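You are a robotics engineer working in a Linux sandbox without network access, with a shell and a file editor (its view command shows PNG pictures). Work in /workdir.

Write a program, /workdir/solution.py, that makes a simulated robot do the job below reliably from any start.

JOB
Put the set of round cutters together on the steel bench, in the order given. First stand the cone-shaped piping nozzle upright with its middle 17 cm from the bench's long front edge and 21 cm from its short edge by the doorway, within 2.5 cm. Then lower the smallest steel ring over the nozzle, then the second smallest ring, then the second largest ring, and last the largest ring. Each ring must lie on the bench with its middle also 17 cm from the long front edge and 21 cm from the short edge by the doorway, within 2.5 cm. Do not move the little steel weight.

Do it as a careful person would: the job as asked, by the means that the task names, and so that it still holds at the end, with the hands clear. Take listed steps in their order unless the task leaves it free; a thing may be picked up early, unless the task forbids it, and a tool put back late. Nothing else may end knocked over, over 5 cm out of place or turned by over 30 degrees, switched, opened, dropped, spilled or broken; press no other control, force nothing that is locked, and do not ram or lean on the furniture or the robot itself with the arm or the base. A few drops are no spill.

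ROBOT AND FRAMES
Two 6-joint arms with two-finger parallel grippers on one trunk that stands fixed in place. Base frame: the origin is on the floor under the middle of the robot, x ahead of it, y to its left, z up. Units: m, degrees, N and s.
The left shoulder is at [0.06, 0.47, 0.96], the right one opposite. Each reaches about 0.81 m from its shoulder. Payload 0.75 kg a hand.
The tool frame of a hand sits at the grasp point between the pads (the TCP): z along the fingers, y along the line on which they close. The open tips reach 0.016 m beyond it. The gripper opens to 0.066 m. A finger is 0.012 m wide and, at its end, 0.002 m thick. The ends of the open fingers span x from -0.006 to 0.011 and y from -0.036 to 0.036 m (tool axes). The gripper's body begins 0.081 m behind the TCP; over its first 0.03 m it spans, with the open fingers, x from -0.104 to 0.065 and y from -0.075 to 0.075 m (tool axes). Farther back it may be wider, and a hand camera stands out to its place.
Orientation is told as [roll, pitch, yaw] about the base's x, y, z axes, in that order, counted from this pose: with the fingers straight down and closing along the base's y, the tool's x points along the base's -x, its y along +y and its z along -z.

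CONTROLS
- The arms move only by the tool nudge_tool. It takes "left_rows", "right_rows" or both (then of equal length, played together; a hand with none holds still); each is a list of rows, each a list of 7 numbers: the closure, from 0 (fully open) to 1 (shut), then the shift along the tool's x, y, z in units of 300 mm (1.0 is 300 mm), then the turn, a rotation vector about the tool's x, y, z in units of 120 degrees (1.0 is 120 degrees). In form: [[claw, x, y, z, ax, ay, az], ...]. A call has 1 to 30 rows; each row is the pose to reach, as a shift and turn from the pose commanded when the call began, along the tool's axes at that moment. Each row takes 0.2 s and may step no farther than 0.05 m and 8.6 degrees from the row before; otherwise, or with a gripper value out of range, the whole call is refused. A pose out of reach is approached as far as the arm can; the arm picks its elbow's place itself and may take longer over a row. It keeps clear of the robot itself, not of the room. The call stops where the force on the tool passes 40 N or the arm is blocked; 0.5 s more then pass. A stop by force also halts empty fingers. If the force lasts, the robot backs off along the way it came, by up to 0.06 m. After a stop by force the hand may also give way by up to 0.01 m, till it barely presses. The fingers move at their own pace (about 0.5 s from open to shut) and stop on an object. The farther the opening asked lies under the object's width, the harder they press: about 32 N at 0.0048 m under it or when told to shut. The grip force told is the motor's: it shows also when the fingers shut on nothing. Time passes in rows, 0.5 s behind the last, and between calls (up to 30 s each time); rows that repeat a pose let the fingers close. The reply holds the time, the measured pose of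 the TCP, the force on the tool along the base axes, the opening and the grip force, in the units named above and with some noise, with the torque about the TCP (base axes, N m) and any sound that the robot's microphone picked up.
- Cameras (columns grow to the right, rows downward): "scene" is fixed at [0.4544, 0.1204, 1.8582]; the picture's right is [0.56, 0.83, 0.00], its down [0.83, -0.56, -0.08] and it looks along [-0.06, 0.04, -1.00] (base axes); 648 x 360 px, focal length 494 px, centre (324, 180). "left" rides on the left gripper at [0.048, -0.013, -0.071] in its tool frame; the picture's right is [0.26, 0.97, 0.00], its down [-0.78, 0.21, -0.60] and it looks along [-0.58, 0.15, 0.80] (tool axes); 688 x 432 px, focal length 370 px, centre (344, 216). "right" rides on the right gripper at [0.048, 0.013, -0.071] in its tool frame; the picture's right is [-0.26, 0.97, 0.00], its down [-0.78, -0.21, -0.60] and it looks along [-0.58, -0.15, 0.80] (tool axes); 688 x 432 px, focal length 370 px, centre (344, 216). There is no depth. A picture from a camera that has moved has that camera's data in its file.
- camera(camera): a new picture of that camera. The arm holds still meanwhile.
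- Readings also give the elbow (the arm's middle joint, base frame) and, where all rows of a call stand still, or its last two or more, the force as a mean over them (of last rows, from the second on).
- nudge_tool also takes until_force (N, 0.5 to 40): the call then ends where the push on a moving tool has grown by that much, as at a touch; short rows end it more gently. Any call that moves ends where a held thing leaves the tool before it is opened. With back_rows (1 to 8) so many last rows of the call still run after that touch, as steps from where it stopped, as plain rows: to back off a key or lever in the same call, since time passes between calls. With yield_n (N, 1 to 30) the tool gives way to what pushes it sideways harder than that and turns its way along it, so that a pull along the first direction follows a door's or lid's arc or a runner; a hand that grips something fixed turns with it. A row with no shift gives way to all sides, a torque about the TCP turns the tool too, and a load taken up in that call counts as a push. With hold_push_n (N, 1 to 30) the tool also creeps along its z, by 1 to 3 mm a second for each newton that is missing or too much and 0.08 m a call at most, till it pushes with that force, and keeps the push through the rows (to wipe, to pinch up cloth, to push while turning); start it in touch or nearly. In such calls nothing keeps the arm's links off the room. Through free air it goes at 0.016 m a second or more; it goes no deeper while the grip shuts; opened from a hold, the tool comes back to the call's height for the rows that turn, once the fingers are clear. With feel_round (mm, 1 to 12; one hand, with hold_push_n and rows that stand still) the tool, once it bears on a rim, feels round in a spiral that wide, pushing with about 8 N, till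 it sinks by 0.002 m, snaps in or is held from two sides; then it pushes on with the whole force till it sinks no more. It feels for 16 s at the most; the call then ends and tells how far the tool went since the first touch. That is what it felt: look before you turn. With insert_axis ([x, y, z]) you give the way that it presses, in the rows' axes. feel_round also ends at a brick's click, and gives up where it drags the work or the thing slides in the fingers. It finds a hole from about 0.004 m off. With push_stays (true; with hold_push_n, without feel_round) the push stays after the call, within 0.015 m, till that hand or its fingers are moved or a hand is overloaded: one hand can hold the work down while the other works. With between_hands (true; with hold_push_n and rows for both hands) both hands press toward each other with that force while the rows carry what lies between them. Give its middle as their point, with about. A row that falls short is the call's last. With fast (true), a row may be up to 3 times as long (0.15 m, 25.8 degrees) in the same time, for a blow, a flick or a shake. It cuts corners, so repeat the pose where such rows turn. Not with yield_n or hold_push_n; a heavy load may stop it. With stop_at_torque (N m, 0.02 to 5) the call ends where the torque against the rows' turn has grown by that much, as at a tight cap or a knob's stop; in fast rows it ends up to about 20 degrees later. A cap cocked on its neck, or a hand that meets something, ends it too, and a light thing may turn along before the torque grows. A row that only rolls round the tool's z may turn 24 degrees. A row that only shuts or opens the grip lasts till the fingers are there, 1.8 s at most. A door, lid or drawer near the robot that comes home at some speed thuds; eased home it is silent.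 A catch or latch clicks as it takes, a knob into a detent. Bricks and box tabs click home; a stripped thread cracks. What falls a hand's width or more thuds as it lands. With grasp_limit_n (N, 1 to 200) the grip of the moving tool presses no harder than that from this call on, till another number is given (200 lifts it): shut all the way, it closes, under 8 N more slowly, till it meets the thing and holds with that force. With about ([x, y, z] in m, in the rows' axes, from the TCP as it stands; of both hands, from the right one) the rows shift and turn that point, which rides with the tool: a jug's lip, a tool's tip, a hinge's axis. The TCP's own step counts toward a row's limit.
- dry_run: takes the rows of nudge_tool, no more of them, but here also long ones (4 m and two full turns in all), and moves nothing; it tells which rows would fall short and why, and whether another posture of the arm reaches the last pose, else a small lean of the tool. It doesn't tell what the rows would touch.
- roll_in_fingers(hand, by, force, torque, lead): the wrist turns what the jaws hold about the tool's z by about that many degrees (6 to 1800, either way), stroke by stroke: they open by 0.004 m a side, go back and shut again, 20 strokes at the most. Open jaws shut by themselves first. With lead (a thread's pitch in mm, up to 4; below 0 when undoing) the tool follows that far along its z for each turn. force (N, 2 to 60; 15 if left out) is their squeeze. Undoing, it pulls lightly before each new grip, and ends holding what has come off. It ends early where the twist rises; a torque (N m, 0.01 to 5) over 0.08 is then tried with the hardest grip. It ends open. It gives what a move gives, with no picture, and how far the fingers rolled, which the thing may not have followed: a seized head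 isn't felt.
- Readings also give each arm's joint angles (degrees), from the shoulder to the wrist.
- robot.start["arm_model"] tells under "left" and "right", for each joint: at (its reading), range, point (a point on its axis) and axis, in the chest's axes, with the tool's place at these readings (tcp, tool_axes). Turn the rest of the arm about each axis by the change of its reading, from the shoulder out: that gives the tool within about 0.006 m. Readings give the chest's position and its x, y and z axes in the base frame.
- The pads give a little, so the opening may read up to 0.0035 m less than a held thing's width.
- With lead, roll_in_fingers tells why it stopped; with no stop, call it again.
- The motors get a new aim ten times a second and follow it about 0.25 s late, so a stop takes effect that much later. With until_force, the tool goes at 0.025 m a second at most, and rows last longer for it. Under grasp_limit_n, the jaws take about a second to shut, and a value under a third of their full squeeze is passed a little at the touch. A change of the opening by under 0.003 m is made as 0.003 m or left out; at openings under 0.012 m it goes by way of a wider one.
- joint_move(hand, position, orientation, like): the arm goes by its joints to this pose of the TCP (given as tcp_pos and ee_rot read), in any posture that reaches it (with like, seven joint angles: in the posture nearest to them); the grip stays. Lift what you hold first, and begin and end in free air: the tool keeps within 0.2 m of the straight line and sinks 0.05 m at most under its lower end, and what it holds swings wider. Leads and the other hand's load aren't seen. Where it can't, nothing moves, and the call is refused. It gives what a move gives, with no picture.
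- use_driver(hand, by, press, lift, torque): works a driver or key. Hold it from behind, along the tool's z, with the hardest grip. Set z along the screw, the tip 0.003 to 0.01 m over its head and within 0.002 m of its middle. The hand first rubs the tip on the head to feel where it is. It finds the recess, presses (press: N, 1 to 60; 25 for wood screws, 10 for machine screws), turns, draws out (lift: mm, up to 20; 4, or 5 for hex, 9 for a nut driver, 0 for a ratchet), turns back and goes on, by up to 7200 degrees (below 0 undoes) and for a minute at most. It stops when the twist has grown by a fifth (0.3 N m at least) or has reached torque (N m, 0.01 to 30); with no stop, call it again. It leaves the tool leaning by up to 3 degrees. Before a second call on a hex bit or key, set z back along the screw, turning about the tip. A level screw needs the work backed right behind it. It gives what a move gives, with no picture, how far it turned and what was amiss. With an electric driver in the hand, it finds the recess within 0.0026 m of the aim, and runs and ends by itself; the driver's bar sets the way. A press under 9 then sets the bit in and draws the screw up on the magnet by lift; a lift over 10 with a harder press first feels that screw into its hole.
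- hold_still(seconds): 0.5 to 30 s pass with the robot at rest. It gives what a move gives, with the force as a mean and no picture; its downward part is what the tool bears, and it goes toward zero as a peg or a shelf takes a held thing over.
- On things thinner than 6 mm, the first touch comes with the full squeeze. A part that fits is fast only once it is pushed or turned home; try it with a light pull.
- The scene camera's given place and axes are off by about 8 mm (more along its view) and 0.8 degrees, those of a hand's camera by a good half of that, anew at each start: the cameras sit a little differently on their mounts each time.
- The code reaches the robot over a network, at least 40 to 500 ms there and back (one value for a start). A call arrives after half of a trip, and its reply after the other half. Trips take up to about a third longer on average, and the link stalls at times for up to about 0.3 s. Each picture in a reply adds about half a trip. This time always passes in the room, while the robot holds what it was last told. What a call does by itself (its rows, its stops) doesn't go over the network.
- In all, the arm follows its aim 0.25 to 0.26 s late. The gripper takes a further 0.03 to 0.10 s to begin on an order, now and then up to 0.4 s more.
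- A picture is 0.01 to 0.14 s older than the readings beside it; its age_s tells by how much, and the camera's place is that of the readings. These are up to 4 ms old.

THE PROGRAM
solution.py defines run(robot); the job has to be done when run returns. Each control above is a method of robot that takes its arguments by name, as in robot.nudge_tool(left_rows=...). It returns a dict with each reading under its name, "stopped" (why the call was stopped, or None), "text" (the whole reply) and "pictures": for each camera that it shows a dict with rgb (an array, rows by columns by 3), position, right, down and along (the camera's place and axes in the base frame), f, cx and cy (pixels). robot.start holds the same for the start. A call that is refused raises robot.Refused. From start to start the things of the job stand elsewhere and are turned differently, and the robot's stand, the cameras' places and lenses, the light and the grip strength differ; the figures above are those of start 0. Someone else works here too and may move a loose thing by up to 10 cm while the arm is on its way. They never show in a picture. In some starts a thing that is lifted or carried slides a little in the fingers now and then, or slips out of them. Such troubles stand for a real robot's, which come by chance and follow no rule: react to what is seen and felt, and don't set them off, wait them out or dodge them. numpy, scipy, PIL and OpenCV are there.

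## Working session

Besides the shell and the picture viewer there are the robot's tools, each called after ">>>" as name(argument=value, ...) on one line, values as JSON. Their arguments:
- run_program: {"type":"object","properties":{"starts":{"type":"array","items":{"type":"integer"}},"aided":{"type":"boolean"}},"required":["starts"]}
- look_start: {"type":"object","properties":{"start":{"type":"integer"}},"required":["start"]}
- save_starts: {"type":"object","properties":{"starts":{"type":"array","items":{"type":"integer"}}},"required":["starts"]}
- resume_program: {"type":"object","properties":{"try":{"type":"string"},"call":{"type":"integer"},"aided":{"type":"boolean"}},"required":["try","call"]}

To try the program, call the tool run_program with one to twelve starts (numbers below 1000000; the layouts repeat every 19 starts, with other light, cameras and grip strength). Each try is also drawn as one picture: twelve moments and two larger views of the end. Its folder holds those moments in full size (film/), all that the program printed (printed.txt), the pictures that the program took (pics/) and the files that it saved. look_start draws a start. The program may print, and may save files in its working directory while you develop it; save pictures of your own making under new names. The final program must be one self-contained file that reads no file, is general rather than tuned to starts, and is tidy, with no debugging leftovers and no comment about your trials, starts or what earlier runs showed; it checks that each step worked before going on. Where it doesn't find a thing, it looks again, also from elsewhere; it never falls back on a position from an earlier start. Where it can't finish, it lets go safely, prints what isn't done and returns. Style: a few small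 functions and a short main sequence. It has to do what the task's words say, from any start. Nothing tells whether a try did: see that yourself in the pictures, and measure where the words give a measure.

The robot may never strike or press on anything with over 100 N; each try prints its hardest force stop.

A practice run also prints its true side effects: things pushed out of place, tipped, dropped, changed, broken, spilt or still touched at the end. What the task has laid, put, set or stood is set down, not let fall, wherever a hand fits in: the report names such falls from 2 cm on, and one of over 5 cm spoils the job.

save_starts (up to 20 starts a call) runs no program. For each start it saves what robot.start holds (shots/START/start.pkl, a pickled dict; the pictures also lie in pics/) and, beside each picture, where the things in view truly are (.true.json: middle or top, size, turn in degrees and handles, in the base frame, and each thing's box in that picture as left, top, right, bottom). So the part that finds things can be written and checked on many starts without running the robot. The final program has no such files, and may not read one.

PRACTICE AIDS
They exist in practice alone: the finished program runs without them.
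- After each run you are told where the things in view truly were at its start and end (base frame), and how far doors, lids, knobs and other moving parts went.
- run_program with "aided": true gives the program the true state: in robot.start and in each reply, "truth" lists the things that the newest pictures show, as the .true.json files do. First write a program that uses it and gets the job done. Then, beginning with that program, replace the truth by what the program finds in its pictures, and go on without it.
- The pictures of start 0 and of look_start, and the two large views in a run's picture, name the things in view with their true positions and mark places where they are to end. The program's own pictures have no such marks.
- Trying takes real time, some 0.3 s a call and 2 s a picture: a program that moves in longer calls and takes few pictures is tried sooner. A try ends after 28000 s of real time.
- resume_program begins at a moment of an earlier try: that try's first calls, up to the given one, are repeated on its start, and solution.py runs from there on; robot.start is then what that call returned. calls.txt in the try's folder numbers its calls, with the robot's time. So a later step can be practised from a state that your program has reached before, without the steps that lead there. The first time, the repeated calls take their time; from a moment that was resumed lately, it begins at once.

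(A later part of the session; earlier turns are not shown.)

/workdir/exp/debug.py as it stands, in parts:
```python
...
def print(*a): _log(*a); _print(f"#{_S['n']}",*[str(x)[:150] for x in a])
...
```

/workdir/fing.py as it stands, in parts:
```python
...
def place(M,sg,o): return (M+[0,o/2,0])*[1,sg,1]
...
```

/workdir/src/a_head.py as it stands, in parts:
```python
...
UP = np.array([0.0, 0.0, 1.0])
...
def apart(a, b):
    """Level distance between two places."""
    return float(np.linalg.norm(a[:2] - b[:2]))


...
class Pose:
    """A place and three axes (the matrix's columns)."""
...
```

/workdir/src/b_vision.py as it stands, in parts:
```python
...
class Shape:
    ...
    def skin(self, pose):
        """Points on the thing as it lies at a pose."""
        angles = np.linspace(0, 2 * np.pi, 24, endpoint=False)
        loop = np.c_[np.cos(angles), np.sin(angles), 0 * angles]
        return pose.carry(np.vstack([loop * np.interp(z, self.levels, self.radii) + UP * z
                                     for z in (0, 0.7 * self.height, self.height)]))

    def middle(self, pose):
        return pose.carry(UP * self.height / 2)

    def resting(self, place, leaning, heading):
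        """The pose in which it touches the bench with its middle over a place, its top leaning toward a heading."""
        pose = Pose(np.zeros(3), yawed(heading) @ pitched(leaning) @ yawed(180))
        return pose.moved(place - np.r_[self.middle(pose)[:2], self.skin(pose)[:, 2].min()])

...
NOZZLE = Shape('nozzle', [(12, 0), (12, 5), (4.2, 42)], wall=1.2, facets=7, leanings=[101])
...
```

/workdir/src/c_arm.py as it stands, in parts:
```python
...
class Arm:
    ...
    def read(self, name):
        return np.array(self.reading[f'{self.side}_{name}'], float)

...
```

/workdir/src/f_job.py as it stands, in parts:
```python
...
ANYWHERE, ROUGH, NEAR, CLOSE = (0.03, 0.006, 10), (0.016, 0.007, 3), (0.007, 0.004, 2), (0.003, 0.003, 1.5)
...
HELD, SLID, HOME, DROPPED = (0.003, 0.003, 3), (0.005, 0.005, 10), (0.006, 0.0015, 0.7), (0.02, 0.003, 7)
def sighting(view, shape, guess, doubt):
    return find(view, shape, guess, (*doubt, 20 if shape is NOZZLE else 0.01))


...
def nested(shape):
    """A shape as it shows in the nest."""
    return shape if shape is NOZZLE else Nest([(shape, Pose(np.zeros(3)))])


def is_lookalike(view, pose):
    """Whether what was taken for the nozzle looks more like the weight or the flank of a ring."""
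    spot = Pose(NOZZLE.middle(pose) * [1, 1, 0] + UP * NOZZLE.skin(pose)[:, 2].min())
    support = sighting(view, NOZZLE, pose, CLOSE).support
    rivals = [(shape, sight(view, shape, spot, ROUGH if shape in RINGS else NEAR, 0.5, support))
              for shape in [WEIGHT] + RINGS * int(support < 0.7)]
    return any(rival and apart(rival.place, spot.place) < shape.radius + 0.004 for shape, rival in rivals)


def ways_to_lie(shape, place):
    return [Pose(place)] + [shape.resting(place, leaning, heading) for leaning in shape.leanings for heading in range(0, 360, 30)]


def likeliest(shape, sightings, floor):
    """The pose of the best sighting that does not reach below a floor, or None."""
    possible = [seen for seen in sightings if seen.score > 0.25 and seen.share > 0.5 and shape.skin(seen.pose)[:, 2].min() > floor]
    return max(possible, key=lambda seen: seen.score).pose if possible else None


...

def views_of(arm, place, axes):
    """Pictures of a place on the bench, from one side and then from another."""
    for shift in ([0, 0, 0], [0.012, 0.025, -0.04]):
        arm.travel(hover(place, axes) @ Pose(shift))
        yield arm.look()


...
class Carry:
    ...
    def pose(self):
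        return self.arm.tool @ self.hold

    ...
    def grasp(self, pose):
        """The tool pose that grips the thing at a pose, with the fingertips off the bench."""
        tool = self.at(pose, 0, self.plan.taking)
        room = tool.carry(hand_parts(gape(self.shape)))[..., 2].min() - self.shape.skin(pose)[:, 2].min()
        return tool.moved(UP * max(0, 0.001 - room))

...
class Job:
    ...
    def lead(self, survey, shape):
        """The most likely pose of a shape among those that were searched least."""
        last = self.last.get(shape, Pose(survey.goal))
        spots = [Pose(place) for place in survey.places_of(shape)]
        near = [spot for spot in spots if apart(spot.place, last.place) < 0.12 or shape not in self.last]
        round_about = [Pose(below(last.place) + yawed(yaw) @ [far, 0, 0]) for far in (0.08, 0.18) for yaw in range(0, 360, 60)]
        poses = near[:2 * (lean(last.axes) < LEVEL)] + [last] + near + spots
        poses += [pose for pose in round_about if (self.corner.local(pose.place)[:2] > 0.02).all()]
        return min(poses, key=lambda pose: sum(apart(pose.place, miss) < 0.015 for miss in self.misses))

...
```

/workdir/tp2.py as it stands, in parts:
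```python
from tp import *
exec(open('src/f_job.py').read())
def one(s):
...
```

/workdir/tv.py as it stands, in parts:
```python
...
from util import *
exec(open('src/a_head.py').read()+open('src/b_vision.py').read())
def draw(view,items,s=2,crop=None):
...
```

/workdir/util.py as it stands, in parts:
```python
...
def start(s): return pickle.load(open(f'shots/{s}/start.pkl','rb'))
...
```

```bash
cd /workdir; cat src/e_plan.py; cat exp/debug.py; cat exp/drop.py; cat exp/resume.py; cat vw.py; cat util.py
```

```text
# ---------------------------------------------------------------- planning

def is_wide(shape):
    """Rings too wide for the hand are pinched by their wall."""
    return 2 * shape.radius > Arm.SPAN - 0.006


def gape(shape):
    """How far the fingers open to take a shape."""
    return 0.028 if is_wide(shape) else min(Arm.SPAN, 2 * shape.radius + 0.018)


def hold_of(shape, tilt, side):
    """The pose of a gripped thing in the tool's axes; the cone is met by the middle of the fingers' ends, not by a corner."""
    axes = hand_axes(0, tilt)
    if is_wide(shape):
        return Pose([0, side * (shape.radius - shape.wall / 2), shape.height - 0.008] - axes @ [0.004, 0, 0.016], axes).inverse()
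    back = np.interp(tilt, (-55, -30, 30, 55), (0, -0.004, 0.004, 0)) if shape is NOZZLE else 0
    return Pose([-back, 0, 0.02] - axes @ [0.004, 0, 0.009], axes).inverse()


def holding(hold, pose, axes):
    """The tool pose, near these axes, that has a held thing at a pose, whatever its spin."""
    trim = np.cross((axes @ hold.axes)[:, 2], pose.axes[:, 2])
    axes = turn(unit(trim) * np.interp(np.linalg.norm(trim), (0.035, 0.22, 0.23), (0, 0.2, 0))) @ axes
    return Pose(pose.place - axes @ hold.place, axes)


def hover(place, axes):
    """A tool pose from which the hand's camera sees a place on the bench well."""
    pose = Pose(place + 0.015 * UP, axes) @ Pose([0.03, 0, -0.09])
    return pose.moved(UP * max(0, place[2] + 0.085 - pose.place[2]))


def hand_parts(opening):
    return np.array(Arm.BODY + [part for finger in Fingers.BOXES for part in Fingers(opening).both(finger)])


def clearance(tool, parts, points):
    """How near the hand comes to any of the points; the fingertips may come nearer to the bench than its body."""
    local = tool.local(points)[:, None]
    gaps = np.maximum(np.maximum(parts.min(1) - local, local - parts.max(1)), 0)
    heights = tool.carry(parts)[..., 2].min(1) - BENCH_Z
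    return min(np.sqrt((gaps ** 2).sum(2).min()), heights[:len(Arm.BODY)].min() - 0.004, heights.min() + 0.012)


def stances(arms, shape, pose, things):
    """For each arm, tilt and side of the grip: the hand's ways to hold a thing at a pose, as (strain, spin, axes)."""
    points = np.vstack([other.skin(Pose(place)) for other, place in things if apart(place, pose.place) < 0.25] + [UP])
    parts, place, floor = hand_parts(gape(shape)), below(shape.middle(pose)), shape.skin(pose)[:, 2].min() - 0.006
    leaning = Pose(pose.place, turn(-righting(pose.axes)))
    frames = [leaning @ Pose(np.zeros(3), yawed(bearing(pose.axes[:, 2]) + yaw)) for yaw in range(0, 360, 10)]
    ways = {}
    for tilt, side in itertools.product(range(-155, 156, 5), (1, -1) if is_wide(shape) else (0,)):
        grip = hold_of(shape, tilt, side).inverse()
        tools = [tool for tool in (frame @ grip for frame in frames)
                 if tool.axes[2, 0] < 0.72 and tool.axes[2, 2] < -0.49 and tool.carry(parts)[..., 2].min() > floor]
        for arm, tool in itertools.product(arms, tools):
            strain = arm.strain(tool.moved(0.05 * UP), aloft(tool), aloft(hover(place, tool.axes)))
            if strain < np.inf:
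                strain += 12 * max(0, 1 - clearance(tool, parts, points) / 0.016) ** 2
                ways.setdefault((arm, tilt, side), []).append((strain, arm.posture(tool) @ [1, 0, 0, 0, 0, -1], tool.axes))
    return {way: sorted(choices, key=lambda choice: choice[0])[:8] for way, choices in ways.items()}


def blindness(arm, tilt, side):
    """How badly the hand's camera sees the nest through a ring that is held in this way."""
    behind_finger = side == {'left': -1, 'right': 1}[arm.side]
    return min(12, (max(0, tilt + (25 if behind_finger else 10)) / 10) ** 2) + 1.5 * behind_finger


class Plan:
    """The easiest way to carry a shape from one pose to another in one grip; a fallen thing may be stood up aslant."""

    def __init__(self, shape, start, taking, end, putting, nests):
        self.shape, self.start, self.end, self.nests, self.strain = shape, start, end, nests, np.inf
        slants = (0, 20, -20) if lean(start.axes) > 60 > lean(end.axes) else (0,)
        for ((arm, tilt, side), takes), slant in itertools.product(taking.items(), slants):
            extra = blindness(arm, tilt, side) * (nests and shape in RINGS) + abs(slant) / 10
            for take, put in itertools.product(takes, putting.get((arm, tilt + slant, side), [])):
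                strain = take[0] + put[0] + extra + ((take[1] - put[1]) / 120) ** 2
                if strain < self.strain and abs(take[1] - put[1]) < 170:
                    self.strain, self.arm, self.tilt, self.side = strain, arm, tilt, side
                    self.taking, self.putting = take[2], put[2]
        self.effort = self.strain + 2 + 5 * apart(start.place, end.place)


def stopovers(survey, shape, start):
    """Poses in which a thing may be put down on its way: upright, or if it has fallen also lying another way."""
    poses = [Pose(place) for place in survey.free]
    if lean(start.axes) > 60:
        places = [below(shape.middle(start))] + sorted(survey.free, key=lambda place: place[0])[:6:2]
        poses += [shape.resting(place, lean(start.axes), heading) for place in places for heading in range(0, 360, 40)]
    return poses


def wary(ways, failures):
    """The ways to hold a thing, with more strain on those that are like a plan that failed."""
    def doubt(arm, tilt, side):
        return sum(0.3 + 0.5 * (abs(tilt - plan.tilt) < 10 and side == plan.side) for plan in failures if plan.arm is arm)
    return {way: [(strain + doubt(*way), *rest) for strain, *rest in choices] for way, choices in ways.items()}


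def plan_move(arms, survey, shape, start, aside, failures):
    """A plan that takes a thing to the nest, or to a free place if it is to go aside or has to change grips there."""
    things, nest = survey.others(shape, start.place), Pose(survey.nest)
    taking = wary(stances(arms, shape, start, things), [plan for plan in failures if plan.shape is shape])
    putting = stances(arms, shape, nest, survey.others(shape, start.place, nest=False))
    direct = Plan(shape, start, taking, nest, putting, True)
    choices = [(np.inf if aside else direct.strain, direct)]
    if taking and choices[0][0] > 8:
        stops = [(stop, stances(arms, shape, stop, things)) for stop in stopovers(survey, shape, start)]
        rest = [Plan(shape, *stop, nest, putting, True).strain for stop in stops]
        hops = np.array([[Plan(shape, *stop, *other, False).effort if other is not stop else 0 for other in stops] for stop in stops])
        for _ in range(2 * bool(stops)):
            rest = (hops + rest).min(1)
        firsts = [Plan(shape, start, taking, *stop, False) for stop in stops]
        choices += [(first.effort + more, first) for first, more in zip(firsts, rest)]
    cost, plan = min(choices, key=lambda choice: choice[0])
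    if cost == np.inf:
        raise Trouble(f'the {shape.name} is out of reach')
    return plan


# ---- development only
import pickle, time, sys
np.set_printoptions(precision=1,suppress=True,linewidth=200)
_S=dict(joints=[],n=0,log=[],scene=[],t=time.time(),truth={},f=None)
_find,_send,_move,_look,_run,_survey,_plan=find,Arm.send,Arm.move,Arm.look,run,Job.survey,plan_move
_print=print
def _log(*a): _print(*a,file=_S['f'],flush=True)
def print(*a): _log(*a); _print(f"#{_S['n']}",*[str(x)[:150] for x in a])
def _nm(s): return getattr(s,'name',None) or 'Nest'+'+'.join(x.name[:2] for x,_ in getattr(s,'parts',[]))
def _by(k):
    f=sys._getframe(k)
    while f.f_code.co_name in('sight','sighting','<genexpr>','<listcomp>','settle','travel','views_of'): f=f.f_back
    return f.f_code.co_name
def _key(o): return 'r%d'%round(max(o['size'][:2])*1000) if o['name']=='pastry ring' else o['name']
def _err(a,pa,b,pb):
    T={_key(o):o for o in _S.get('last') or []}; A,B=T.get('r'+a.name[:2]),T.get('r'+b.name[:2])
    if not(A and B): return ''
    t=(np.array(A['centre'])-B['centre'])*1000
    return 'TRUE %s ERR %s tilt %.0f'%(t-[0,0,30],(a.middle(pa)-b.middle(pb))*1000-t,A['tilt'])
def find(view,shape,guess,doubt,tries=8):
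    r=_find(view,shape,guess,doubt,tries)
    if hasattr(view,'n'):
        g=guess.gap_to(r.pose); by=_by(2)
        if by[:4]!='seek' or r.score>.25: _log(f'   pic{view.n} {_nm(shape)} sup {r.support:.2f} share {r.share:.2f} d',g[:3]*1000,np.degrees(g[3:]),'lean %.0f'%lean(r.pose.axes),by)
        P=lambda p:(p.place,p.axes)
        _S['log'][view.n]['fits'].append(dict(shape=[(_nm(s),P(a)) for s,a in shape.parts] if isinstance(shape,Nest) else _nm(shape),guess=P(guess),doubt=doubt,pose=P(r.pose),support=r.support,share=r.share,score=r.score,screens=[(_nm(s),P(a)) for s,a in view.screens],by=by))
        if by=='follow_nest':
            h=view.screens[-1][1]; o=shape.parts[0][0] if isinstance(shape,Nest) else shape; _log('      foot',(h.place-r.pose.carry(UP*o.height))*1000,'askew %.1f'%lean(r.pose.axes.T@h.axes),_err(view.screens[-1][0],h,o,r.pose))
    return r
def _note(reading):
    for o in reading.get('truth') or []:
        _S['truth']['r%d'%round(max(o['size'][:2])*1000) if o['name']=='pastry ring' else o['name']]=o
def look(self):
    v=_look(self); v.n=len(_S['log'])
    _S['log'].append(dict(rgb=cv2.imencode('.jpg',v.rgb,[1,98])[1] if 0 else cv2.imencode('.png',v.rgb)[1],camera=(v.camera.place,v.camera.axes),f=v.focal,centre=v.centre,tool=(self.tool.place,self.tool.axes),opening=self.opening,side=self.side,fits=[],truth=_S.get('last'),call=_S['n']))
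    return v
def send(self,aims,**k):
    try: _send(self,aims,**k)
    except Trouble: _log('   STOP in',_by(3),self.reading['stopped'],self.read('wrist_force')); raise
    _note(self.reading)
def move(self,*poses,**k):
    q0=self.posture(self.told); o0=self.posture(self.aim)
    _move(self,*poses,**k); q=self.posture(self.told)
    _S['joints'].append(dict(side=self.side,q0=q0,o0=o0,q=q,o=self.posture(self.aim),w=self.posture(self.twisted(poses[-1],-1)),n=len(poses),by=sys._getframe(1).f_code.co_name,reach=apart(poses[-1].place,self.shoulder),claw=self.claw,F=self.read('wrist_force')))
    g=poses[-1].gap_to(self.tool); R=yawed(self.heading(poses[-1].place))
    _log(f" #{_S['n']} {self.side[0]} {_by(2)} z{(poses[-1].place[2]-BENCH_Z)*1000:.0f} err",g[:3]@R*1000,'%.1f'%np.degrees(np.linalg.norm(g[3:])),'F',(self.read('wrist_force')@R).round().astype(int),'o%.1f'%(self.opening*1000))
def _surv(self):
    s=_survey(self); _S['job']=self
    _log('SURVEY goal',s.goal[:2]*1000,'nest off',(s.nest-s.goal)[:2]*1000,{r.name[:2]:(p[:2]*1000).round().astype(int).tolist() for r,p in s.rings.items()},[(p[:2]*1000).round().astype(int).tolist() for p in s.small],'t',int(time.time()-_S['t']),'call',_S['n'])
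    return s
def plan_move(*a,**k):
    p=_plan(*a,**k)
    print('PLAN %s %s %+.0f/%d s%.1f%s'%(p.shape.name[:6],p.arm.side[0],p.tilt,p.side,p.strain,'' if p.nests else ' ASIDE')+(' lean %.0f>%.0f'%(lean(p.start.axes),lean(p.end.axes)) if lean(p.start.axes)>1 else ''))
    _log('   ',p.start.place*1000,p.end.place[:2]*1000,'offset',p.arm.offset*1000,'twist',np.degrees(p.arm.twist)); return p
_thread=Carry.thread
def thread(self,rim,found):
    r=_thread(self,rim,found); print('THREAD',self.shape.name[:2],r,(self.pose.place-rim.place)*1000); return r
Carry.thread=thread
Arm.send,Arm.move,Arm.look,Job.survey=send,move,look,_surv
def run(robot):
    _S['f']=open('log.txt','w'); robot0=robot
    class R:
        def __getattr__(self,k):
            a=getattr(robot0,k)
            if k not in('nudge_tool','camera','joint_move','hold_still'): return a
            def call(**kw):
                _S['n']+=1; r=a(**kw)
                if k=='camera':
                    _S['last']=r.get('truth'); _note(r)
                    if kw['camera']=='scene': _S['scene'].append(r['pictures']['scene'])
                if k=='joint_move': _log('   joint_move',kw['hand'],r['stopped'],r[kw['hand']+'_joint angles'])
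                return r
            return call
    try: _run(R())
    finally:
        pickle.dump(_S['log'],open('data.pkl','wb')); pickle.dump(_S['joints'],open('joints.pkl','wb'));  print('real',int(time.time()-_S['t']),'pics',len(_S['log']))

# practice only: let go of a carried thing at a random moment
_D=dict(left=None,rng=None,todo=None,rows=None)
_take,_letgo,_send2=Carry.take,Carry.let_go,Arm.send
def take(self,pose):
    if _D['rng'] is None:
        _D['rng']=g=np.random.default_rng(int(abs(self.arm.robot.start['left_tcp_pos'][0])*1e4)+SEED)
        _D['todo']=[ORDER[k] for k in g.choice(5,size=DROPS,replace=False,p=ODDS)]; print('WILL DROP',[s.name for s in _D['todo']])
    _D['carry']=self
    if self.shape in _D['todo'] and self.plan.nests: _D['todo'].remove(self.shape); _D['rows']=int(_D['rng'].integers(3,13 if self.shape is NOZZLE else 24))
    _take(self,pose)
def let_go(self): _D['rows']=None; _letgo(self)
def send(self,aims,**k):
    c=_D.get('carry')
    if _D['rows'] is None or not c.origin: return _send2(self,aims,**k)
    if _D['rows']>=len(aims): _D['rows']-=len(aims); return _send2(self,aims,**k)
    n,_D['rows']=_D['rows'],None; aims=aims[:n+3]
    rows=[[self.claw if i<n else 1-min(gape(c.shape),0.066)/0.066,*(self.aim.local(a.place)/0.3).tolist(),*(np.degrees(turn_between(self.aim.axes,a.axes)@self.aim.axes)/120).tolist()] for i,a in enumerate(aims)]
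    self.reading=self.robot.nudge_tool(**{f'{self.side}_rows':rows}); self.aim=self.told if self.reading['stopped'] else aims[-1]
    _send2(self,[self.aim]*4)
    print('DROPPED',c.shape.name,(c.pose.place-c.plan.end.place)*1000); raise Trouble('practice drop')
Carry.take,Carry.let_go,Arm.send=take,let_go,send

_run1=_run
def _run(robot):
    st=pickle.load(open(f'/workdir/shots/{START}/start.pkl','rb')); cur=dict(robot.start); cur.pop('pictures',None)
    class R:
        start={**st}
        def __getattr__(s,k): return getattr(robot,k)
    r=R(); init=Job.__init__
    def __init__(self,rb):
        init(self,rb); R.start={**st,**cur}
        for a in self.arms: a.reading=R.start; a.aim=a.told
        SETUP(self)
    Job.__init__=__init__
    _run1(r)
import sys,glob,pickle
from util import *
exec(''.join(open(f).read() for f in sorted(glob.glob('src/[a-f]_*.py'))))
SH={s.name:s for s in ORDER+[WEIGHT,BOWL]}
def shp(x): return SH[x] if isinstance(x,str) else Nest([(SH[n],Pose(*p)) for n,p in x])
def view_of(d):
    pl,ax=d['camera']; v=View(dict(position=pl,right=ax[:,0],down=ax[:,1],along=ax[:,2],f=d['f'],cx=d['centre'][0]+.5,cy=d['centre'][1]+.5,rgb=cv2.imdecode(d['rgb'],1)))
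    for f in Fingers(d['opening']).bodies(): v.block(Pose(*d['tool']).carry(f),4)
    return v
def overlay(d,v=None,fits=None):
    v=v or view_of(d); im=v.rgb.copy()
    for k,f in enumerate(fits or d['fits']):
        v.screens=[(SH[n],Pose(*p)) for n,p in f['screens']]
        pts,px,n,w,vis=v.trace(shp(f['shape']),Pose(*f['pose']))
        for p,q in zip(px,vis): cv2.circle(im,tuple(int(x) for x in p+.5),1,[(0,255,0),(0,255,255),(255,255,0),(255,0,255),(255,255,255)][k%5] if q else (255,0,0),-1)
    return im
def log(run): return pickle.load(open(glob.glob(f'runs/*{run}/data.pkl')[-1],'rb'))
if __name__=='__main__':
    L=log(sys.argv[1]); ims=[]
    for a in sys.argv[2:]:
        d=L[int(a.rstrip('r'))]; im=view_of(d).rgb.copy() if a.endswith('r') else overlay(d); cv2.putText(im,a,(5,20),0,.7,(255,255,0),2); ims.append(im)
    while len(ims)%2: ims.append(ims[0]*0)
    save('pics/a.png',np.vstack([np.hstack(ims[i:i+2]) for i in range(0,len(ims),2)]))
import json,pickle,numpy as np,cv2
from PIL import Image
def load(path):
    d=json.load(open(path+'.json')); d={k:(np.array(v) if isinstance(v,list) else v) for k,v in d.items()}
    d['rgb']=np.array(Image.open(path+'.png').convert('RGB')); return d
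def start(s): return pickle.load(open(f'shots/{s}/start.pkl','rb'))
def truth(s):
    T={}
    for c in ['left','right','scene']:
        for o in json.load(open(f'shots/{s}/pics/000_{c}.true.json'))['things']:
            n=o['name']
            if n=='pastry ring': n='r%d'%round(o['size'][0]*1000)
            T[n]=o
    return T
def proj(p,X):
    d=np.asarray(X)-p['position']; z=d@p['along']
    return np.stack([p['cx']+p['f']*(d@p['right'])/z,p['cy']+p['f']*(d@p['down'])/z],-1)
def back(p,uv,z):
    uv=np.asarray(uv,float); r=p['along']+((uv[...,0:1]-p['cx'])*p['right']+(uv[...,1:2]-p['cy'])*p['down'])/p['f']
    return p['position']+r*((z-p['position'][2])/r[...,2:3])
def save(path,im,s=1):
    if s!=1: im=cv2.resize(im,None,fx=s,fy=s,interpolation=cv2.INTER_CUBIC)
    Image.fromarray(im).save(path)
def top(p,x0,x1,y0,y1,z,res):
    xs=np.arange(x1,x0,-res); ys=np.arange(y1,y0,-res)
    X=np.stack(np.meshgrid(xs,ys,indexing='ij')+(np.full((len(xs),len(ys)),z),),-1)
    uv=(proj(p,X)-0.5).astype(np.float32)
    return cv2.remap(p['rgb'],uv[...,0],uv[...,1],cv2.INTER_CUBIC)
def corner_of(b):
    a=np.radians(b['yaw']); ex=np.array([np.cos(a),np.sin(a)]); ey=np.array([-ex[1],ex[0]])
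    c=np.array(b['top'][:2])-.4*ex-.77*ey; return c,ey,ex
CORN={0:(.212,.141,-45),1:(.212,.141,-45),2:(.25,.1,-90),3:(.177,.176,-45),4:(.25,.1,-90),5:(.318,-.106,-45),6:(.3,.15,-90),7:(.177,.106,-45),8:(.212,.141,-45),9:(.2,-.05,-90),10:(.248,.106,-45),11:(.283,.071,-45),12:(.212,.141,-45),13:(.2,-.1,-90),14:(.3,.15,-90),15:(.3,.05,0),16:(.283,.141,-45),17:(.248,.106,-45),18:(.283,.141,-45)}
def layout(s):
    T={}
    for k in range(s%19,60,19): T.update(truth(k))
    x,y,a=CORN[s%19]; a=np.radians(a); ex=np.array([np.cos(a),np.sin(a),0]); ey=np.array([-ex[1],ex[0],0]); c=np.array([x,y,.9])
    return T,c,ex,ey
```

```bash
cd /workdir; ls runs/034_start31; cut -c1-220 runs/034_start31/log.txt | head -150
```

```text
calls.txt
data.pkl
film
film.png
joints.pkl
log.txt
pics
printed.txt
solution.py
   joint_move left None [6.3, -32.1, 0.0, 114.2, 0.0, 98.8, 0.4]
   joint_move right None [6.3, -32.3, 0.0, 114.2, 0.0, 99.3, 0.2]
SURVEY goal [476.8 161.7] nest off [0. 0.] {'54': [400, 140], '44': [598, 172], '64': [482, 30], '74': [394, 26]} [[516, 224]] t 35 call 3
PLAN nozzle l +10/0 s0.1
    [516. 224. 900.] [476.8 161.7] offset [0. 0. 0.] twist [0. 0. 0.]
 #4 l inspect z98 err [ 0.5 -0.9 -1.2] 0.2 F [2 1 6] o66.0
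   pic0 nozzle sup 0.69 share 1.00 d [ 8.3  0.8 -1.6] [-1.1  1.4 12.9] lean 2 inspect
   pic0 nozzle sup 0.69 share 1.00 d [ 0.1 -0.1 -0.1] [-0.   0.1 -0.1] lean 2 is_lookalike
   pic0 weight sup 0.34 share 1.00 d [-0.8  0.5 -0.5] [-0.4 -0.4  0. ] lean 1 is_lookalike
   pic0 44 mm ring sup 0.59 share 1.00 d [ 78.9 -49.    5.2] [ 1.7 -1.   0. ] lean 2 is_lookalike
   pic0 54 mm ring sup 0.12 share 0.93 d [ -6.5 -26.4  10.6] [ 2.9 -0.8  0. ] lean 3 is_lookalike
   pic0 64 mm ring sup 0.17 share 0.89 d [ 14.5 -42.7  13.8] [ 3.3 -3.9 -0. ] lean 5 is_lookalike
   pic0 74 mm ring sup 0.16 share 0.78 d [ 13.9 -48.5   9.7] [ 1.2 -4.2 -0. ] lean 4 is_lookalike
WILL DROP ['44 mm ring', '64 mm ring']
 #7 l take z73 err [-0.3 -0.3  3.5] 0.3 F [ 2 -1  5] o42.0
 #8 l take z58 err [-0.3 -0.4  0.1] 0.3 F [ 2 -1  6] o42.0
   pic1 nozzle sup 0.63 share 1.00 d [-1.4  1.4  0.6] [ 0.  -0.5  1.5] lean 1 take
 #10 l take z29 err [-1.1  0.  -2.2] 0.5 F [1 0 6] o42.0
 #12 l take z65 err [-0.4  0.3 -2.9] 0.3 F [ 4 -1 -9] o19.5
 #13 l set_down z64 err [ 0.4 -0.3 -1.9] 0.1 F [-9  0  0] o19.5
   pic2 nozzle sup 0.75 share 0.82 d [-1.1 -0.3  0.1] [-0.1 -0.2  0.2] lean 1 check
   pic2 nozzle sup 0.75 share 0.82 d [-1.2 -0.2  0.2] [-0.1 -0.3  0.3] lean 1 check
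 #15 l set_down z40 err [ 0.2 -0.6  0.8] 0.3 F [ 4 -1  6] o19.5
 #16 l sink z36 err [-0.1  1.4 -0.7] 0.0 F [ 4 -1  6] o19.5
 #17 l sink z30 err [-0.5  0.5  0.1] 0.1 F [3 1 6] o19.5
 #18 l sink z25 err [-0.1 -0.3 -0.4] 0.1 F [0 1 5] o19.5
 #19 l sink z20 err [ 1.1 -0.   3. ] 0.7 F [ 8  0 12] o20.0
 #21 l let_go z72 err [-2.4  0.  -4. ] 0.5 F [ 1  0 -9] o42.0
 #23 l park z190 err [-1.9  0.6  3.4] 0.8 F [10 -1  6] o66.0
SURVEY goal [476.8 161.7] nest off [ 5.2 -1.7] {'54': [402, 140], '44': [598, 172], '64': [482, 30], '74': [394, 26]} [] t 187 call 24
PLAN 44 mm  l -30/0 s1.4
    [598. 172. 900.] [482. 160.] offset [10.5  3.  -1. ] twist [ 1.7 -0.5  0. ]
 #26 l inspect z107 err [-0.7 -1.1 -4.7] 0.6 F [-20   0  -2] o66.0
   pic3 44 mm ring sup 0.80 share 1.00 d [0.1 3.2 3.9] [ 0.2 -1.3 -0. ] lean 1 inspect
 #28 l read_nest z110 err [-0.2 -1.   2.2] 0.2 F [-10   0  -1] o66.0
   pic4 nozzle sup 0.64 share 1.00 d [-3.6 -0.9 -3.8] [ 0.1  0.  16.6] lean 0 read_nest
 #31 l take z67 err [-1.4 -0.4  0.4] 0.2 F [-20   1  -2] o62.0
 #32 l take z54 err [1.  0.9 0.5] 0.1 F [-20   0  -2] o62.0
   pic5 44 mm ring sup 0.75 share 1.00 d [-0.1  0.3 -1. ] [-0.1 -0.4 -0. ] lean 0 take
 #34 l take z27 err [-0.5  0.6 -0.1] 0.5 F [-19   0   0] o62.0
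 #36 l take z68 err [-0.8  0.2  0.2] 0.2 F [ 0  0 -9] o41.0
DROPPED 44 mm ring [47.7 11.4 42.2]
 #40 l let_go z112 err [ 0.1 -1.5 -0.1] 0.3 F [ 6  0 -6] o61.7
 #42 l confirm z107 err [-2.1 -2.3  1.4] 0.6 F [ 2 -1  7] o65.8
   pic6 44 mm ring sup 0.67 share 1.00 d [-69.1 -12.4   1.6] [-3.5  4.5 -0. ] lean 6 seek_at_nest
Trouble: practice drop
 #45 l park z190 err [-1.9 -1.5  1.4] 0.5 F [9 1 6] o65.8
SURVEY goal [476.8 161.7] nest off [ 3.2 -1.7] {'54': [402, 140], '64': [482, 30], '44': [592, 176], '74': [394, 26]} [] t 353 call 46
PLAN 44 mm  l -15/0 s0.8 lean 6>0
    [412.9 147.6 931.6] [480. 160.] offset [ 4.8  5.1 -1.4] twist [1.  0.5 0. ]
 #48 l inspect z107 err [-0.  -0.9 -1.9] 0.3 F [ 3 -1  6] o65.8
   pic7 44 mm ring sup 0.64 share 1.00 d [-0.3 -2.8 -1.2] [-0.7 -0.7  0.1] lean 6 inspect
 #50 l read_nest z108 err [ 0.1 -1.4  2.9] 0.3 F [ 3 -1  6] o65.8
   pic8 nozzle sup 0.65 share 1.00 d [9.9 6.7 3. ] [ 1.9 -2.5 15.8] lean 3 read_nest
 #53 l take z99 err [-2.  -2.   0.9] 0.5 F [ 2 -2  7] o61.7
 #54 l take z85 err [-0.4  0.1 -3.8] 0.5 F [ 1 -1  6] o61.7
   pic9 44 mm ring sup 0.54 share 1.00 d [-4.6 -1.7 -3.5] [-1.1 -1.7 -0. ] lean 2 take
 #56 l take z52 err [-1.   0.3 -0.1] 0.2 F [2 1 6] o61.7
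 #59 l let_go z97 err [-1.7  0.2 -1. ] 0.4 F [  1   0 -10] o61.7
Trouble: the fingers did not get the 44 mm ring
 #62 l park z190 err [-2.4 -0.4  2.3] 0.8 F [10 -1  5] o65.8
SURVEY goal [476.8 161.7] nest off [ 3.2 -1.7] {'54': [402, 140], '64': [482, 30], '44': [592, 176], '74': [394, 26]} [] t 474 call 63
PLAN 44 mm  l -15/0 s2.2
    [417.8 150.5 929.2] [480. 160.] offset [14.7 11.8  1.7] twist [6.7 0.3 0. ]
 #65 l inspect z111 err [-0.8 -0.1 -2. ] 0.2 F [ 2 -2  7] o65.8
   pic10 44 mm ring sup 0.64 share 1.00 d [-11.9  -2.8  -4.4] [-1.4 -0.9  0. ] lean 2 inspect
 #67 l read_nest z111 err [-1.   0.2  1.3] 0.3 F [ 3 -1  6] o65.8
   pic11 nozzle sup 0.63 share 1.00 d [-2.4  2.3  1.5] [ 2.4 -1.4 18.9] lean 3 read_nest
 #70 l take z98 err [-0.2 -1.8  2.4] 0.3 F [ 2 -1  6] o61.7
 #71 l take z83 err [-0.1  0.6  0.1] 0.1 F [ 3 -2  7] o61.7
   pic12 44 mm ring sup 0.59 share 1.00 d [-5.3 -3.6 -1.8] [-0.  -2.7 -0. ] lean 3 take
 #73 l take z52 err [ 0.1  0.1 -0.8] 0.2 F [3 1 6] o61.7
 #76 l let_go z99 err [-1.2 -0.7 -4. ] 0.4 F [ 2  1 -9] o61.7
Trouble: the fingers did not get the 44 mm ring
 #79 l park z190 err [-2.9 -0.4  2. ] 0.5 F [11  0  5] o65.8
SURVEY goal [476.8 161.7] nest off [ 3.2 -1.7] {'44': [592, 176], '54': [402, 140], '64': [482, 30], '74': [394, 26]} [] t 587 call 80
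PLAN 44 mm  l -5/0 s4.9
    [404.6 149.5 924.9] [480. 160.] offset [12.3 14.1  3.2] twist [7.2 1.8 0. ]
 #81 l inspect z111 err [-0.5  0.9 -3.2] 0.2 F [3 1 5] o65.8
   pic13 44 mm ring sup 0.69 share 1.00 d [ -2.9 -18.3   0.4] [ 8.9 -2.3  0. ] lean 9 inspect
PLAN 44 mm  l -15/0 s2.8
    [398.6 119.1 925.9] [480. 160.] offset [12.3 14.1  3.2] twist [-0.9 -2.5  0. ]
 #85 l inspect z113 err [-1.2 -0.6 -0.7] 0.2 F [-14   0  -4] o65.8
   pic14 44 mm ring sup 0.69 share 1.00 d [4.1 5.4 1.5] [-2.2  3.7 -0. ] lean 4 inspect
 #87 l read_nest z113 err [0.2 0.8 1.5] 0.4 F [ 3 -1  6] o65.8
   pic15 nozzle sup 0.63 share 1.00 d [  4.6 -10.9  -0.3] [-1.  -3.  13.5] lean 3 read_nest
 #90 l take z102 err [0.8 1.  1.9] 0.3 F [ 2 -2  7] o61.7
 #91 l take z88 err [-0.7 -0.4  1.3] 0.3 F [ 2 -1  6] o61.7
   pic16 44 mm ring sup 0.62 share 1.00 d [-2.2  3.8 -3.4] [-0.7 -0.2  0. ] lean 1 take
 #93 l take z55 err [-1.4  0.5 -2.9] 0.4 F [ 3 -1  7] o61.7
 #94 l take z55 err [-1.4  1.2 -2.8] 0.5 F [-8  1  1] o61.7
 #95 l take z55 err [-1.3 -1.2 -1.9] 0.3 F [ 3  0 -6] o61.7
 #96 l take z55 err [ 0.3 -0.7  1. ] 0.2 F [ 1 -1 -8] o61.7
 #99 l let_go z107 err [ 0.9 -0.2 -0.9] 0.1 F [  1   1 -10] o62.0
Trouble: the fingers did not get the 44 mm ring
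 #102 l park z190 err [-0.8 -0.3  2.2] 0.8 F [11 -1  6] o66.0
SURVEY goal [476.8 161.7] nest off [ 3.2 -1.7] {'54': [402, 140], '64': [482, 30], '44': [592, 176], '74': [394, 26]} [] t 755 call 103
PLAN 44 mm  l -25/0 s4.9
    [407.9 127.6 927.8] [480. 160.] offset [16.8  3.2  3. ] twist [ 3.2 -3.7  0. ]
 #105 l inspect z112 err [ 0.6  0.5 -0.1] 0.2 F [0 0 6] o66.0
   pic17 44 mm ring sup 0.64 share 1.00 d [-8.7 12.8  0.1] [-1.5 -1.6  0. ] lean 2 inspect
 #107 l read_nest z112 err [ 0.1 -1.9  2.2] 0.5 F [ 2 -1  6] o66.0
   pic18 nozzle sup 0.61 share 1.00 d [-4.3  2.2 -1.8] [ 0.8 -2.5 15.3] lean 3 read_nest
 #110 l take z99 err [ 0.9 -2.8  1.8] 0.3 F [ 2 -1  7] o62.0
 #111 l take z85 err [-0.5  0.7 -0.3] 0.2 F [ 2 -2  5] o62.0
   pic19 44 mm ring sup 0.65 share 1.00 d [-5.7  2.2 -5.8] [-1.4 -0.6  0. ] lean 2 take
 #113 l take z52 err [-0.6  1.8  1.2] 0.0 F [ 2 -2  7] o62.0
 #114 l take z52 err [ 0.   0.3 -1.2] 0.3 F [-11   2   0] o62.0
 #117 l let_go z96 err [-0.5  0.2 -2.1] 0.5 F [ 2  0 -8] o62.0
Trouble: the fingers did not get the 44 mm ring
 #120 l park z190 err [-2.4 -0.4  2. ] 0.7 F [10 -1  4] o66.0
SURVEY goal [476.8 161.7] nest off [ 3.2 -1.7] {'54': [402, 140], '44': [592, 176], '64': [482, 30], '74': [394, 26]} [] t 871 call 121
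PLAN 44 mm  l -15/0 s4.5
    [396.9 142.5 928.4] [480. 160.] offset [12.5  5.4  1.2] twist [ 3.2 -1.5  0. ]
 #123 l inspect z111 err [-0.5 -0.1 -1.3] 0.2 F [ 2 -2  6] o66.0
   pic20 44 mm ring sup 0.64 share 1.00 d [ 7.5 -1.6 -1.5] [-1.6  1.5  0. ] lean 2 inspect
 #125 l read_nest z111 err [-0.9  0.5  1.6] 0.3 F [0 0 5] o66.0
   pic21 nozzle sup 0.58 share 1.00 d [2.  2.3 0.8] [ 0.6 -1.2 16.1] lean 1 read_nest
 #128 l take z99 err [-1.6 -0.6  2.8] 0.4 F [ 2 -1  8] o62.0
 #129 l take z85 err [-0.7 -0.5 -3.4] 0.3 F [ 0 -1  5] o62.0
   pic22 44 mm ring sup 0.63 share 1.00 d [-2.3  0.2 -4.3] [ 0.4  0.3 -0. ] lean 0 take
 #131 l take z52 err [-1.1  0.1 -1.4] 0.2 F [ 2 -1  6] o62.0
 #134 l let_go z97 err [-1.9  1.9 -2.3] 0.4 F [ 1  1 -9] o62.0
Trouble: the fingers did not get the 44 mm ring
 #137 l park z190 err [-1.   0.1  1.5] 0.7 F [9 0 4] o66.0
SURVEY goal [476.8 161.7] nest off [ 3.2 -1.7] {'54': [402, 140], '44': [590, 176], '64': [482, 30], '74': [394, 26]} [] t 993 call 138
PLAN 44 mm  l -15/0 s6.2
    [406.5 143.2 927.1] [480. 160.] offset [14.5  7.7  2. ] twist [ 5.3 -1.5  0. ]
 #139 l inspect z112 err [-0.7 -0.5 -4.7] 0.1 F [5 0 7] o66.0
   pic23 44 mm ring sup 0.66 share 1.00 d [-3.2  4.4 -1.1] [-0.9  0.1  0. ] lean 1 inspect
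 #141 l read_nest z112 err [ 0.3 -0.9 -3. ] 0.3 F [-3  0  3] o66.0
   pic24 nozzle sup 0.68 share 1.00 d [1.4 2.3 1.2] [ 1.6 -3.1 16.1] lean 4 read_nest
 #144 l take z99 err [0.6 0.4 2.2] 0.4 F [ 2 -1  7] o62.0
 #145 l take z85 err [-1.4 -0.1 -0.2] 0.3 F [2 0 6] o62.0
   pic25 44 mm ring sup 0.63 share 1.00 d [-4.8 -2.  -2.5] [-0.1 -0.5  0. ] lean 1 take
 #147 l take z53 err [ 0.4 -1.   0.6] 0.2 F [ 2 -1  6] o62.0
 #150 l let_go z99 err [-0.   2.3 -2.5] 0.4 F [-1  2 -8] o61.7
Trouble: the fingers did not get the 44 mm ring
 #152 l park z190 err [-1.2 -0.2  1.6] 0.6 F [11  0  6] o65.8
SURVEY goal [476.8 161.7] nest off [ 3.2 -1.7] {'54': [402, 140], '44': [592, 176], '64': [482, 30], '74': [394, 26]} [] t 1105 call 153
PLAN 44 mm  l -25/0 s7.2
    [403.5 148.8 926. ] [480. 160.] offset [15.9 10.   3.3] twist [ 6.1 -1.   0. ]
 #154 l inspect z113 err [ 0.6  1.3 -2.3] 0.5 F [1 2 6] o65.8
   pic26 44 mm ring sup 0.70 share 1.00 d [  1.4 -10.    1.9] [ 0.2 -1.6  0. ] lean 2 inspect
 #156 l read_nest z113 err [ 1.6  2.1 -1.6] 0.2 F [3 2 6] o65.8
   pic27 nozzle sup 0.72 share 1.00 d [-1.7 -2.6 -2. ] [ 1.1 -2.7 16.4] lean 3 read_nest
 #159 l take z99 err [0.6 1.6 2. ] 0.5 F [2 1 6] o61.7
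 #160 l take z85 err [-1.2 -0.2 -1.5] 0.3 F [3 2 6] o61.7
   pic28 44 mm ring sup 0.62 share 1.00 d [-1.5 -1.3 -5. ] [-0.5  0.   0. ] lean 0 take
 #162 l take z53 err [ 0.8 -0.   1.2] 0.3 F [1 1 7] o61.7
```

```bash
cd /workdir; cp -r src old/src7; python - <<'E'
import re
p='src/f_job.py'; s=open(p).read()
old=s[s.index("def likeliest("):s.index("def views_of(")]
new='''def likeliest(sightings):
    """The pose of the best sighting, or None if none is plain."""
    plain = [seen for seen in sightings if seen.score > 0.25 and seen.share > 0.5]
    return max(plain, key=lambda seen: seen.score).pose if plain else None


def seek(view, shape, place):
    """The pose of a shape on the bench about a place, however it has come to lie, or None."""
    sightings = [sighting(view, shape, guess, ANYWHERE) for guess in ways_to_lie(shape, place)]
    return likeliest(seen for seen in sightings if abs(shape.bottom(seen.pose) - place[2]) < 0.014)


def seek_at_nest(view, ring, place):
    """The pose of a ring that lies round the nest, on it or beside it, or None."""
    def is_borne(pose):
        most = NOZZLE.height if apart(ring.middle(pose), place) < ring.radius + 0.005 else 0.008
        return -0.005 < ring.bottom(pose) - place[2] < most
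    home = sighting(view, nested(ring), Pose(place), HOME)
    guesses = ways_to_lie(ring, place) + [Pose(place + ring.height * UP)] if home.support < 0.75 else []
    sightings = [home] + [sighting(view, ring, guess, DROPPED) for guess in guesses]
    return likeliest(seen for seen in sightings if is_borne(seen.pose))


'''
s=s.replace(old,new)
s=s.replace("UP * NOZZLE.skin(pose)[:, 2].min())","UP * NOZZLE.bottom(pose))")
s=s.replace("- self.shape.skin(pose)[:, 2].min()","- self.shape.bottom(pose)")
s=s.replace('''        """The most likely pose of a shape among those that were searched least."""''','''        """The most likely pose of a shape among those that were searched least; where the hand keeps failing comes later."""''')
s=s.replace('''+ [last] + near + spots
''','''+ [last] + near + spots
        poses.sort(key=lambda pose: sum(apart(pose.place, plan.start.place) < 0.03 for plan in self.failed) // 2)
''')
open(p,'w').write(s)
p='src/a_head.py'; s=open(p).read(); print('skin' in s); 
p='src/b_vision.py'; s=open(p).read()
s=s.replace('''    def resting(self''','''    def bottom(self, pose):
        return self.skin(pose)[:, 2].min()

    def resting(self''')
s=s.replace("self.skin(pose)[:, 2].min()])","self.bottom(pose)])")
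open(p,'w').write(s)
p='src/e_plan.py'; s=open(p).read()
s=s.replace("shape.skin(pose)[:, 2].min() - 0.006","shape.bottom(pose) - 0.006")
open(p,'w').write(s)
E
grep -n "bottom\|\.min()" src/*.py | cut -c1-190; for s in 26 32 27; do echo == $s; cut -c1-170 runs/034_start$s/printed.txt; done
```

```text
False
src/b_vision.py:27:    def bottom(self, pose):
src/b_vision.py:28:        return self.skin(pose)[:, 2].min()
src/b_vision.py:33:        return pose.moved(place - np.r_[self.middle(pose)[:2], self.bottom(pose)])
src/e_plan.py:46:    return min(np.sqrt((gaps ** 2).sum(2).min()), heights[:len(Arm.BODY)].min() - 0.004, heights.min() + 0.012)
src/e_plan.py:52:    parts, place, floor = hand_parts(gape(shape)), below(shape.middle(pose)), shape.bottom(pose) - 0.006
src/e_plan.py:59:                 if tool.axes[2, 0] < 0.72 and tool.axes[2, 2] < -0.49 and tool.carry(parts)[..., 2].min() > floor]
src/f_job.py:29:    spot = Pose(NOZZLE.middle(pose) * [1, 1, 0] + UP * NOZZLE.bottom(pose))
src/f_job.py:49:    return likeliest(seen for seen in sightings if abs(shape.bottom(seen.pose) - place[2]) < 0.014)
src/f_job.py:56:        return -0.005 < ring.bottom(pose) - place[2] < most
src/f_job.py:134:        room = tool.carry(hand_parts(gape(self.shape)))[..., 2].min() - self.shape.bottom(pose)
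src/f_job.py:208:            tool = tool.moved(UP * (rim.place[2] + 0.002 - tool.carry(Fingers.BLADE)[:, 2].min()))
== 26
#3 PLAN nozzle l +10/0 s0.2
#5 WILL DROP ['64 mm ring', 'nozzle']
#15 DROPPED nozzle [58.7 89.7 39.3]
#18 Trouble: practice drop
#20 PLAN nozzle l +20/0 s0.7
#32 Trouble: the fingers did not get the nozzle
#34 PLAN nozzle l -10/0 s1.0
#56 PLAN 44 mm  l -20/0 s0.9
#81 THREAD 44 True [  2.    1.4 -20.3]
#94 PLAN 54 mm  l -10/0 s0.4
#117 THREAD 54 False [ 0.1 -2.2  1.2]
#129 THREAD 54 True [ -0.8   1.  -20.9]
#139 PLAN 64 mm  l -25/1 s2.0
#158 DROPPED 64 mm ring [  4.1 -12.3  60.3]
#165 Trouble: practice drop
#168 PLAN 64 mm  l -15/1 s1.1
#195 THREAD 64 True [  0.5   0.3 -19. ]
#202 PLAN 74 mm  l -20/1 s0.7
#230 THREAD 74 True [  0.1   0.1 -19.1]
#240 Done.
#240 real 1599 pics 48
== 32
#3 PLAN nozzle r +10/0 s0.1
#5 WILL DROP ['nozzle', '44 mm ring']
#14 DROPPED nozzle [-5.8  5.1 41.9]
#17 Trouble: practice drop
#19 PLAN nozzle r +0/0 s0.3
#23 PLAN nozzle r +100/0 s2.3 ASIDE lean 100>100
#45 PLAN nozzle r +0/0 s0.3
#47 PLAN nozzle r -50/0 s5.5 lean 98>0
#70 PLAN nozzle r +0/0 s0.3
#92 PLAN 44 mm  r -5/0 s0.4
#107 DROPPED 44 mm ring [-6.7  0.8 55.4]
#114 Trouble: practice drop
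#117 PLAN nozzle r +0/0 s0.3
#119 PLAN nozzle r -55/0 s19.7 lean 100>0
#137 Trouble: the nozzle is not seen in the hand
#139 PLAN 64 mm  r +0/-1 s0.1 ASIDE
#161 PLAN nozzle r -5/0 s0.7
#163 PLAN nozzle r -120/0 s5.8 ASIDE lean 104>104
#184 PLAN nozzle r -5/0 s0.7
#186 PLAN nozzle r -95/0 s2.4 ASIDE lean 101>101
#208 PLAN nozzle r -10/0 s1.1
#210 PLAN nozzle r -55/0 s8.0 lean 101>0
#232 PLAN 44 mm  r -15/0 s0.6
#256 THREAD 44 True [ -0.    0.7 -19.5]
#268 PLAN 54 mm  r -10/0 s0.1
#282 Trouble: the right arm stopped in row 5 (right hand): the held thing left the tool; the commanded pose is now the measured one
#285 PLAN 54 mm  r -10/0 s0.9
#310 THREAD 54 True [  0.9   0.1 -18.9]
#320 PLAN 64 mm  r -10/-1 s0.1
#345 THREAD 64 True [ -0.1  -0.3 -22.3]
#352 PLAN 74 mm  r -10/-1 s0.1
#374 THREAD 74 False [ 1.6 -0.4  0.3]
#385 THREAD 74 True [  0.6   0.2 -16.8]
#395 Done.
#395 real 3505 pics 77
== 27
#3 PLAN nozzle l +5/0 s0.0
#5 WILL DROP ['nozzle', '74 mm ring']
#14 DROPPED nozzle [ 0.  29.2 40. ]
#17 Trouble: practice drop
#19 PLAN nozzle l +15/0 s0.5
#41 PLAN 44 mm  l -20/0 s0.9
#66 THREAD 44 True [  0.8  -0.2 -18.4]
#78 PLAN 54 mm  l -15/0 s0.6
#95 Trouble: the left arm stopped in row 9 (left hand): the held thing left the tool; the commanded pose is now the measured one
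#98 PLAN 54 mm  l +15/0 s5.2 ASIDE
#120 PLAN 54 mm  l -25/0 s1.4
#144 THREAD 54 False [ 1.4 -0.3 -6.5]
#153 THREAD 54 False [ 1.5 -0.3 -4.2]
#162 THREAD 54 False [ 1.2 -0.6 -1.9]
#178 Trouble: the 54 mm ring has turned in the fingers
#180 PLAN 54 mm  l -15/0 s1.7
#205 THREAD 54 True [ -0.7  -0.9 -19.7]
#216 PLAN 64 mm  l -15/1 s0.5
#243 THREAD 64 True [  0.9  -0.6 -18. ]
#251 PLAN 74 mm  l -15/1 s0.5
#267 DROPPED 74 mm ring [-5.6 -3.  56. ]
#272 Trouble: practice drop
#275 PLAN 74 mm  l +15/-1 s0.8 ASIDE lean 30>0
#296 PLAN 74 mm  l -25/1 s1.3
#323 THREAD 74 True [  1.    0.9 -17.5]
#336 Done.
#336 real 2467 pics 65
```

```bash
cd /workdir; sed -n '/DROPPED nozzle/,/PLAN 44/p' runs/034_start26/log.txt | cut -c1-200 | head -70
```

```text
DROPPED nozzle [58.7 89.7 39.3]
 #17 l let_go z117 err [-0.1 -0.5 -0.6] 0.2 F [ 0  0 -8] o41.5
Trouble: practice drop
 #19 l park z190 err [-3.8 -0.4  2.3] 1.1 F [ 5 -1  1] o65.5
SURVEY goal [445.7 119.7] nest off [0. 0.] {'54': [350, 82], '64': [438, 0], '44': [510, 94], '74': [350, -6]} [[546, 254], [616, 284]] t 137 call 20
PLAN nozzle l +20/0 s0.7
    [546. 254. 900.] [445.7 119.7] offset [ 6.3 16.  -0.9] twist [-1.7  0.2  0. ]
 #21 l inspect z88 err [ 0.1  2.3 -2.3] 0.2 F [2 0 6] o65.5
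   pic2 nozzle sup 0.76 share 1.00 d [ 8.9 -2.3 -7.7] [ 1.  -0.7  3.2] lean 1 inspect
   pic2 nozzle sup 0.77 share 1.00 d [ 0.2 -0.1 -0.2] [ 0.1  0.2 -0. ] lean 1 is_lookalike
   pic2 weight sup 0.48 share 1.00 d [ 2.9 -0.6 -4.3] [-0.5 -0.1 -0. ] lean 1 is_lookalike
 #24 l take z63 err [ 0.1 -0.4  1.4] 0.3 F [2 0 6] o41.5
 #25 l take z49 err [-1.6  0.4 -0.6] 0.4 F [3 0 6] o41.5
   pic3 nozzle sup 0.69 share 1.00 d [2.7 0.2 0.1] [-0.  -1.5  1.9] lean 2 take
 #27 l take z21 err [-2.5 -0.2 -3.3] 0.6 F [-16  -1   2] o41.5
 #28 l take z21 err [ 1.4  0.5 -1.2] 0.4 F [-16   1   0] o41.5
 #31 l let_go z68 err [ 0.2 -0.5  0.1] 0.4 F [ 0 -1 -8] o42.1
Trouble: the fingers did not get the nozzle
 #33 l park z190 err [-1.2 -1.3  5. ] 1.0 F [ 9 -2  5] o66.0
SURVEY goal [445.7 119.7] nest off [0. 0.] {'54': [350, 82], '64': [438, 0], '44': [510, 94], '74': [350, -6]} [[502, 286], [616, 284]] t 244 call 34
PLAN nozzle l -10/0 s1.0
    [502. 286. 900.] [445.7 119.7] offset [14.1 11.9 -8.6] twist [-2.9  0.5  0. ]
 #35 l inspect z100 err [ 0.   0.5 -3.2] 0.4 F [2 1 6] o66.0
   pic4 nozzle sup 0.83 share 1.00 d [-10.    4.4   3.9] [-0.8  0.5 14.8] lean 1 inspect
   pic4 nozzle sup 0.84 share 1.00 d [ 0.1 -0.1  0.4] [ 0.1  0.1 -0. ] lean 1 is_lookalike
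   pic4 weight sup 0.56 share 1.00 d [ 1.6 -0.  -2.8] [-0.4  3.  -0. ] lean 3 is_lookalike
 #38 l take z68 err [ 1.2 -0.8 -0.6] 0.3 F [2 0 6] o42.1
 #39 l take z53 err [ 0.9 -0.1  0.2] 0.2 F [2 1 6] o42.1
   pic5 nozzle sup 0.75 share 1.00 d [ 0.5 -0.8 -0.8] [-0.4 -0.3 -0.4] lean 0 take
 #41 l take z23 err [-0.7 -1.  -0.5] 0.4 F [3 2 6] o42.1
 #43 l take z62 err [ 0.1 -0.2 -1.7] 0.3 F [ 0  1 -9] o19.3
 #44 l set_down z62 err [-0.3  2.6 -1.2] 0.3 F [-17   0  -4] o19.3
   pic6 nozzle sup 0.81 share 0.69 d [-0.8 -0.9  2.1] [ 0.4 -0.  -1.8] lean 1 check
   pic6 nozzle sup 0.80 share 0.69 d [-0.8 -1.   2.3] [ 0.4  0.1 -1.8] lean 1 check
 #46 l set_down z36 err [-0.4 -0.6  1.8] 0.3 F [3 1 6] o19.3
 #47 l sink z33 err [-0.4 -1.2 -1.5] 0.1 F [3 0 6] o19.3
 #48 l sink z26 err [ 0.5 -0.5 -1.9] 0.1 F [ 2 -1  5] o19.3
 #49 l sink z20 err [ 0.8 -0.3  1.9] 0.2 F [-7 -2  4] o19.3
 #50 l sink z16 err [2.6 0.1 2. ] 0.7 F [12  0 12] o20.1
 #51 l sink z13 err [1.8 0.2 3.6] 0.8 F [ 8 -1 12] o20.6
 #53 l let_go z66 err [-0.6 -0.1  1.1] 0.2 F [ 1 -1 -9] o41.5
 #55 l park z190 err [-2.2 -1.2  3.3] 0.8 F [ 8 -2  4] o65.5
SURVEY goal [445.7 119.7] nest off [6.3 2.3] {'54': [350, 82], '44': [510, 94], '64': [438, 0], '74': [350, -6]} [[616, 284]] t 403 call 56
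PLAN 44 mm  l -20/0 s0.9
```

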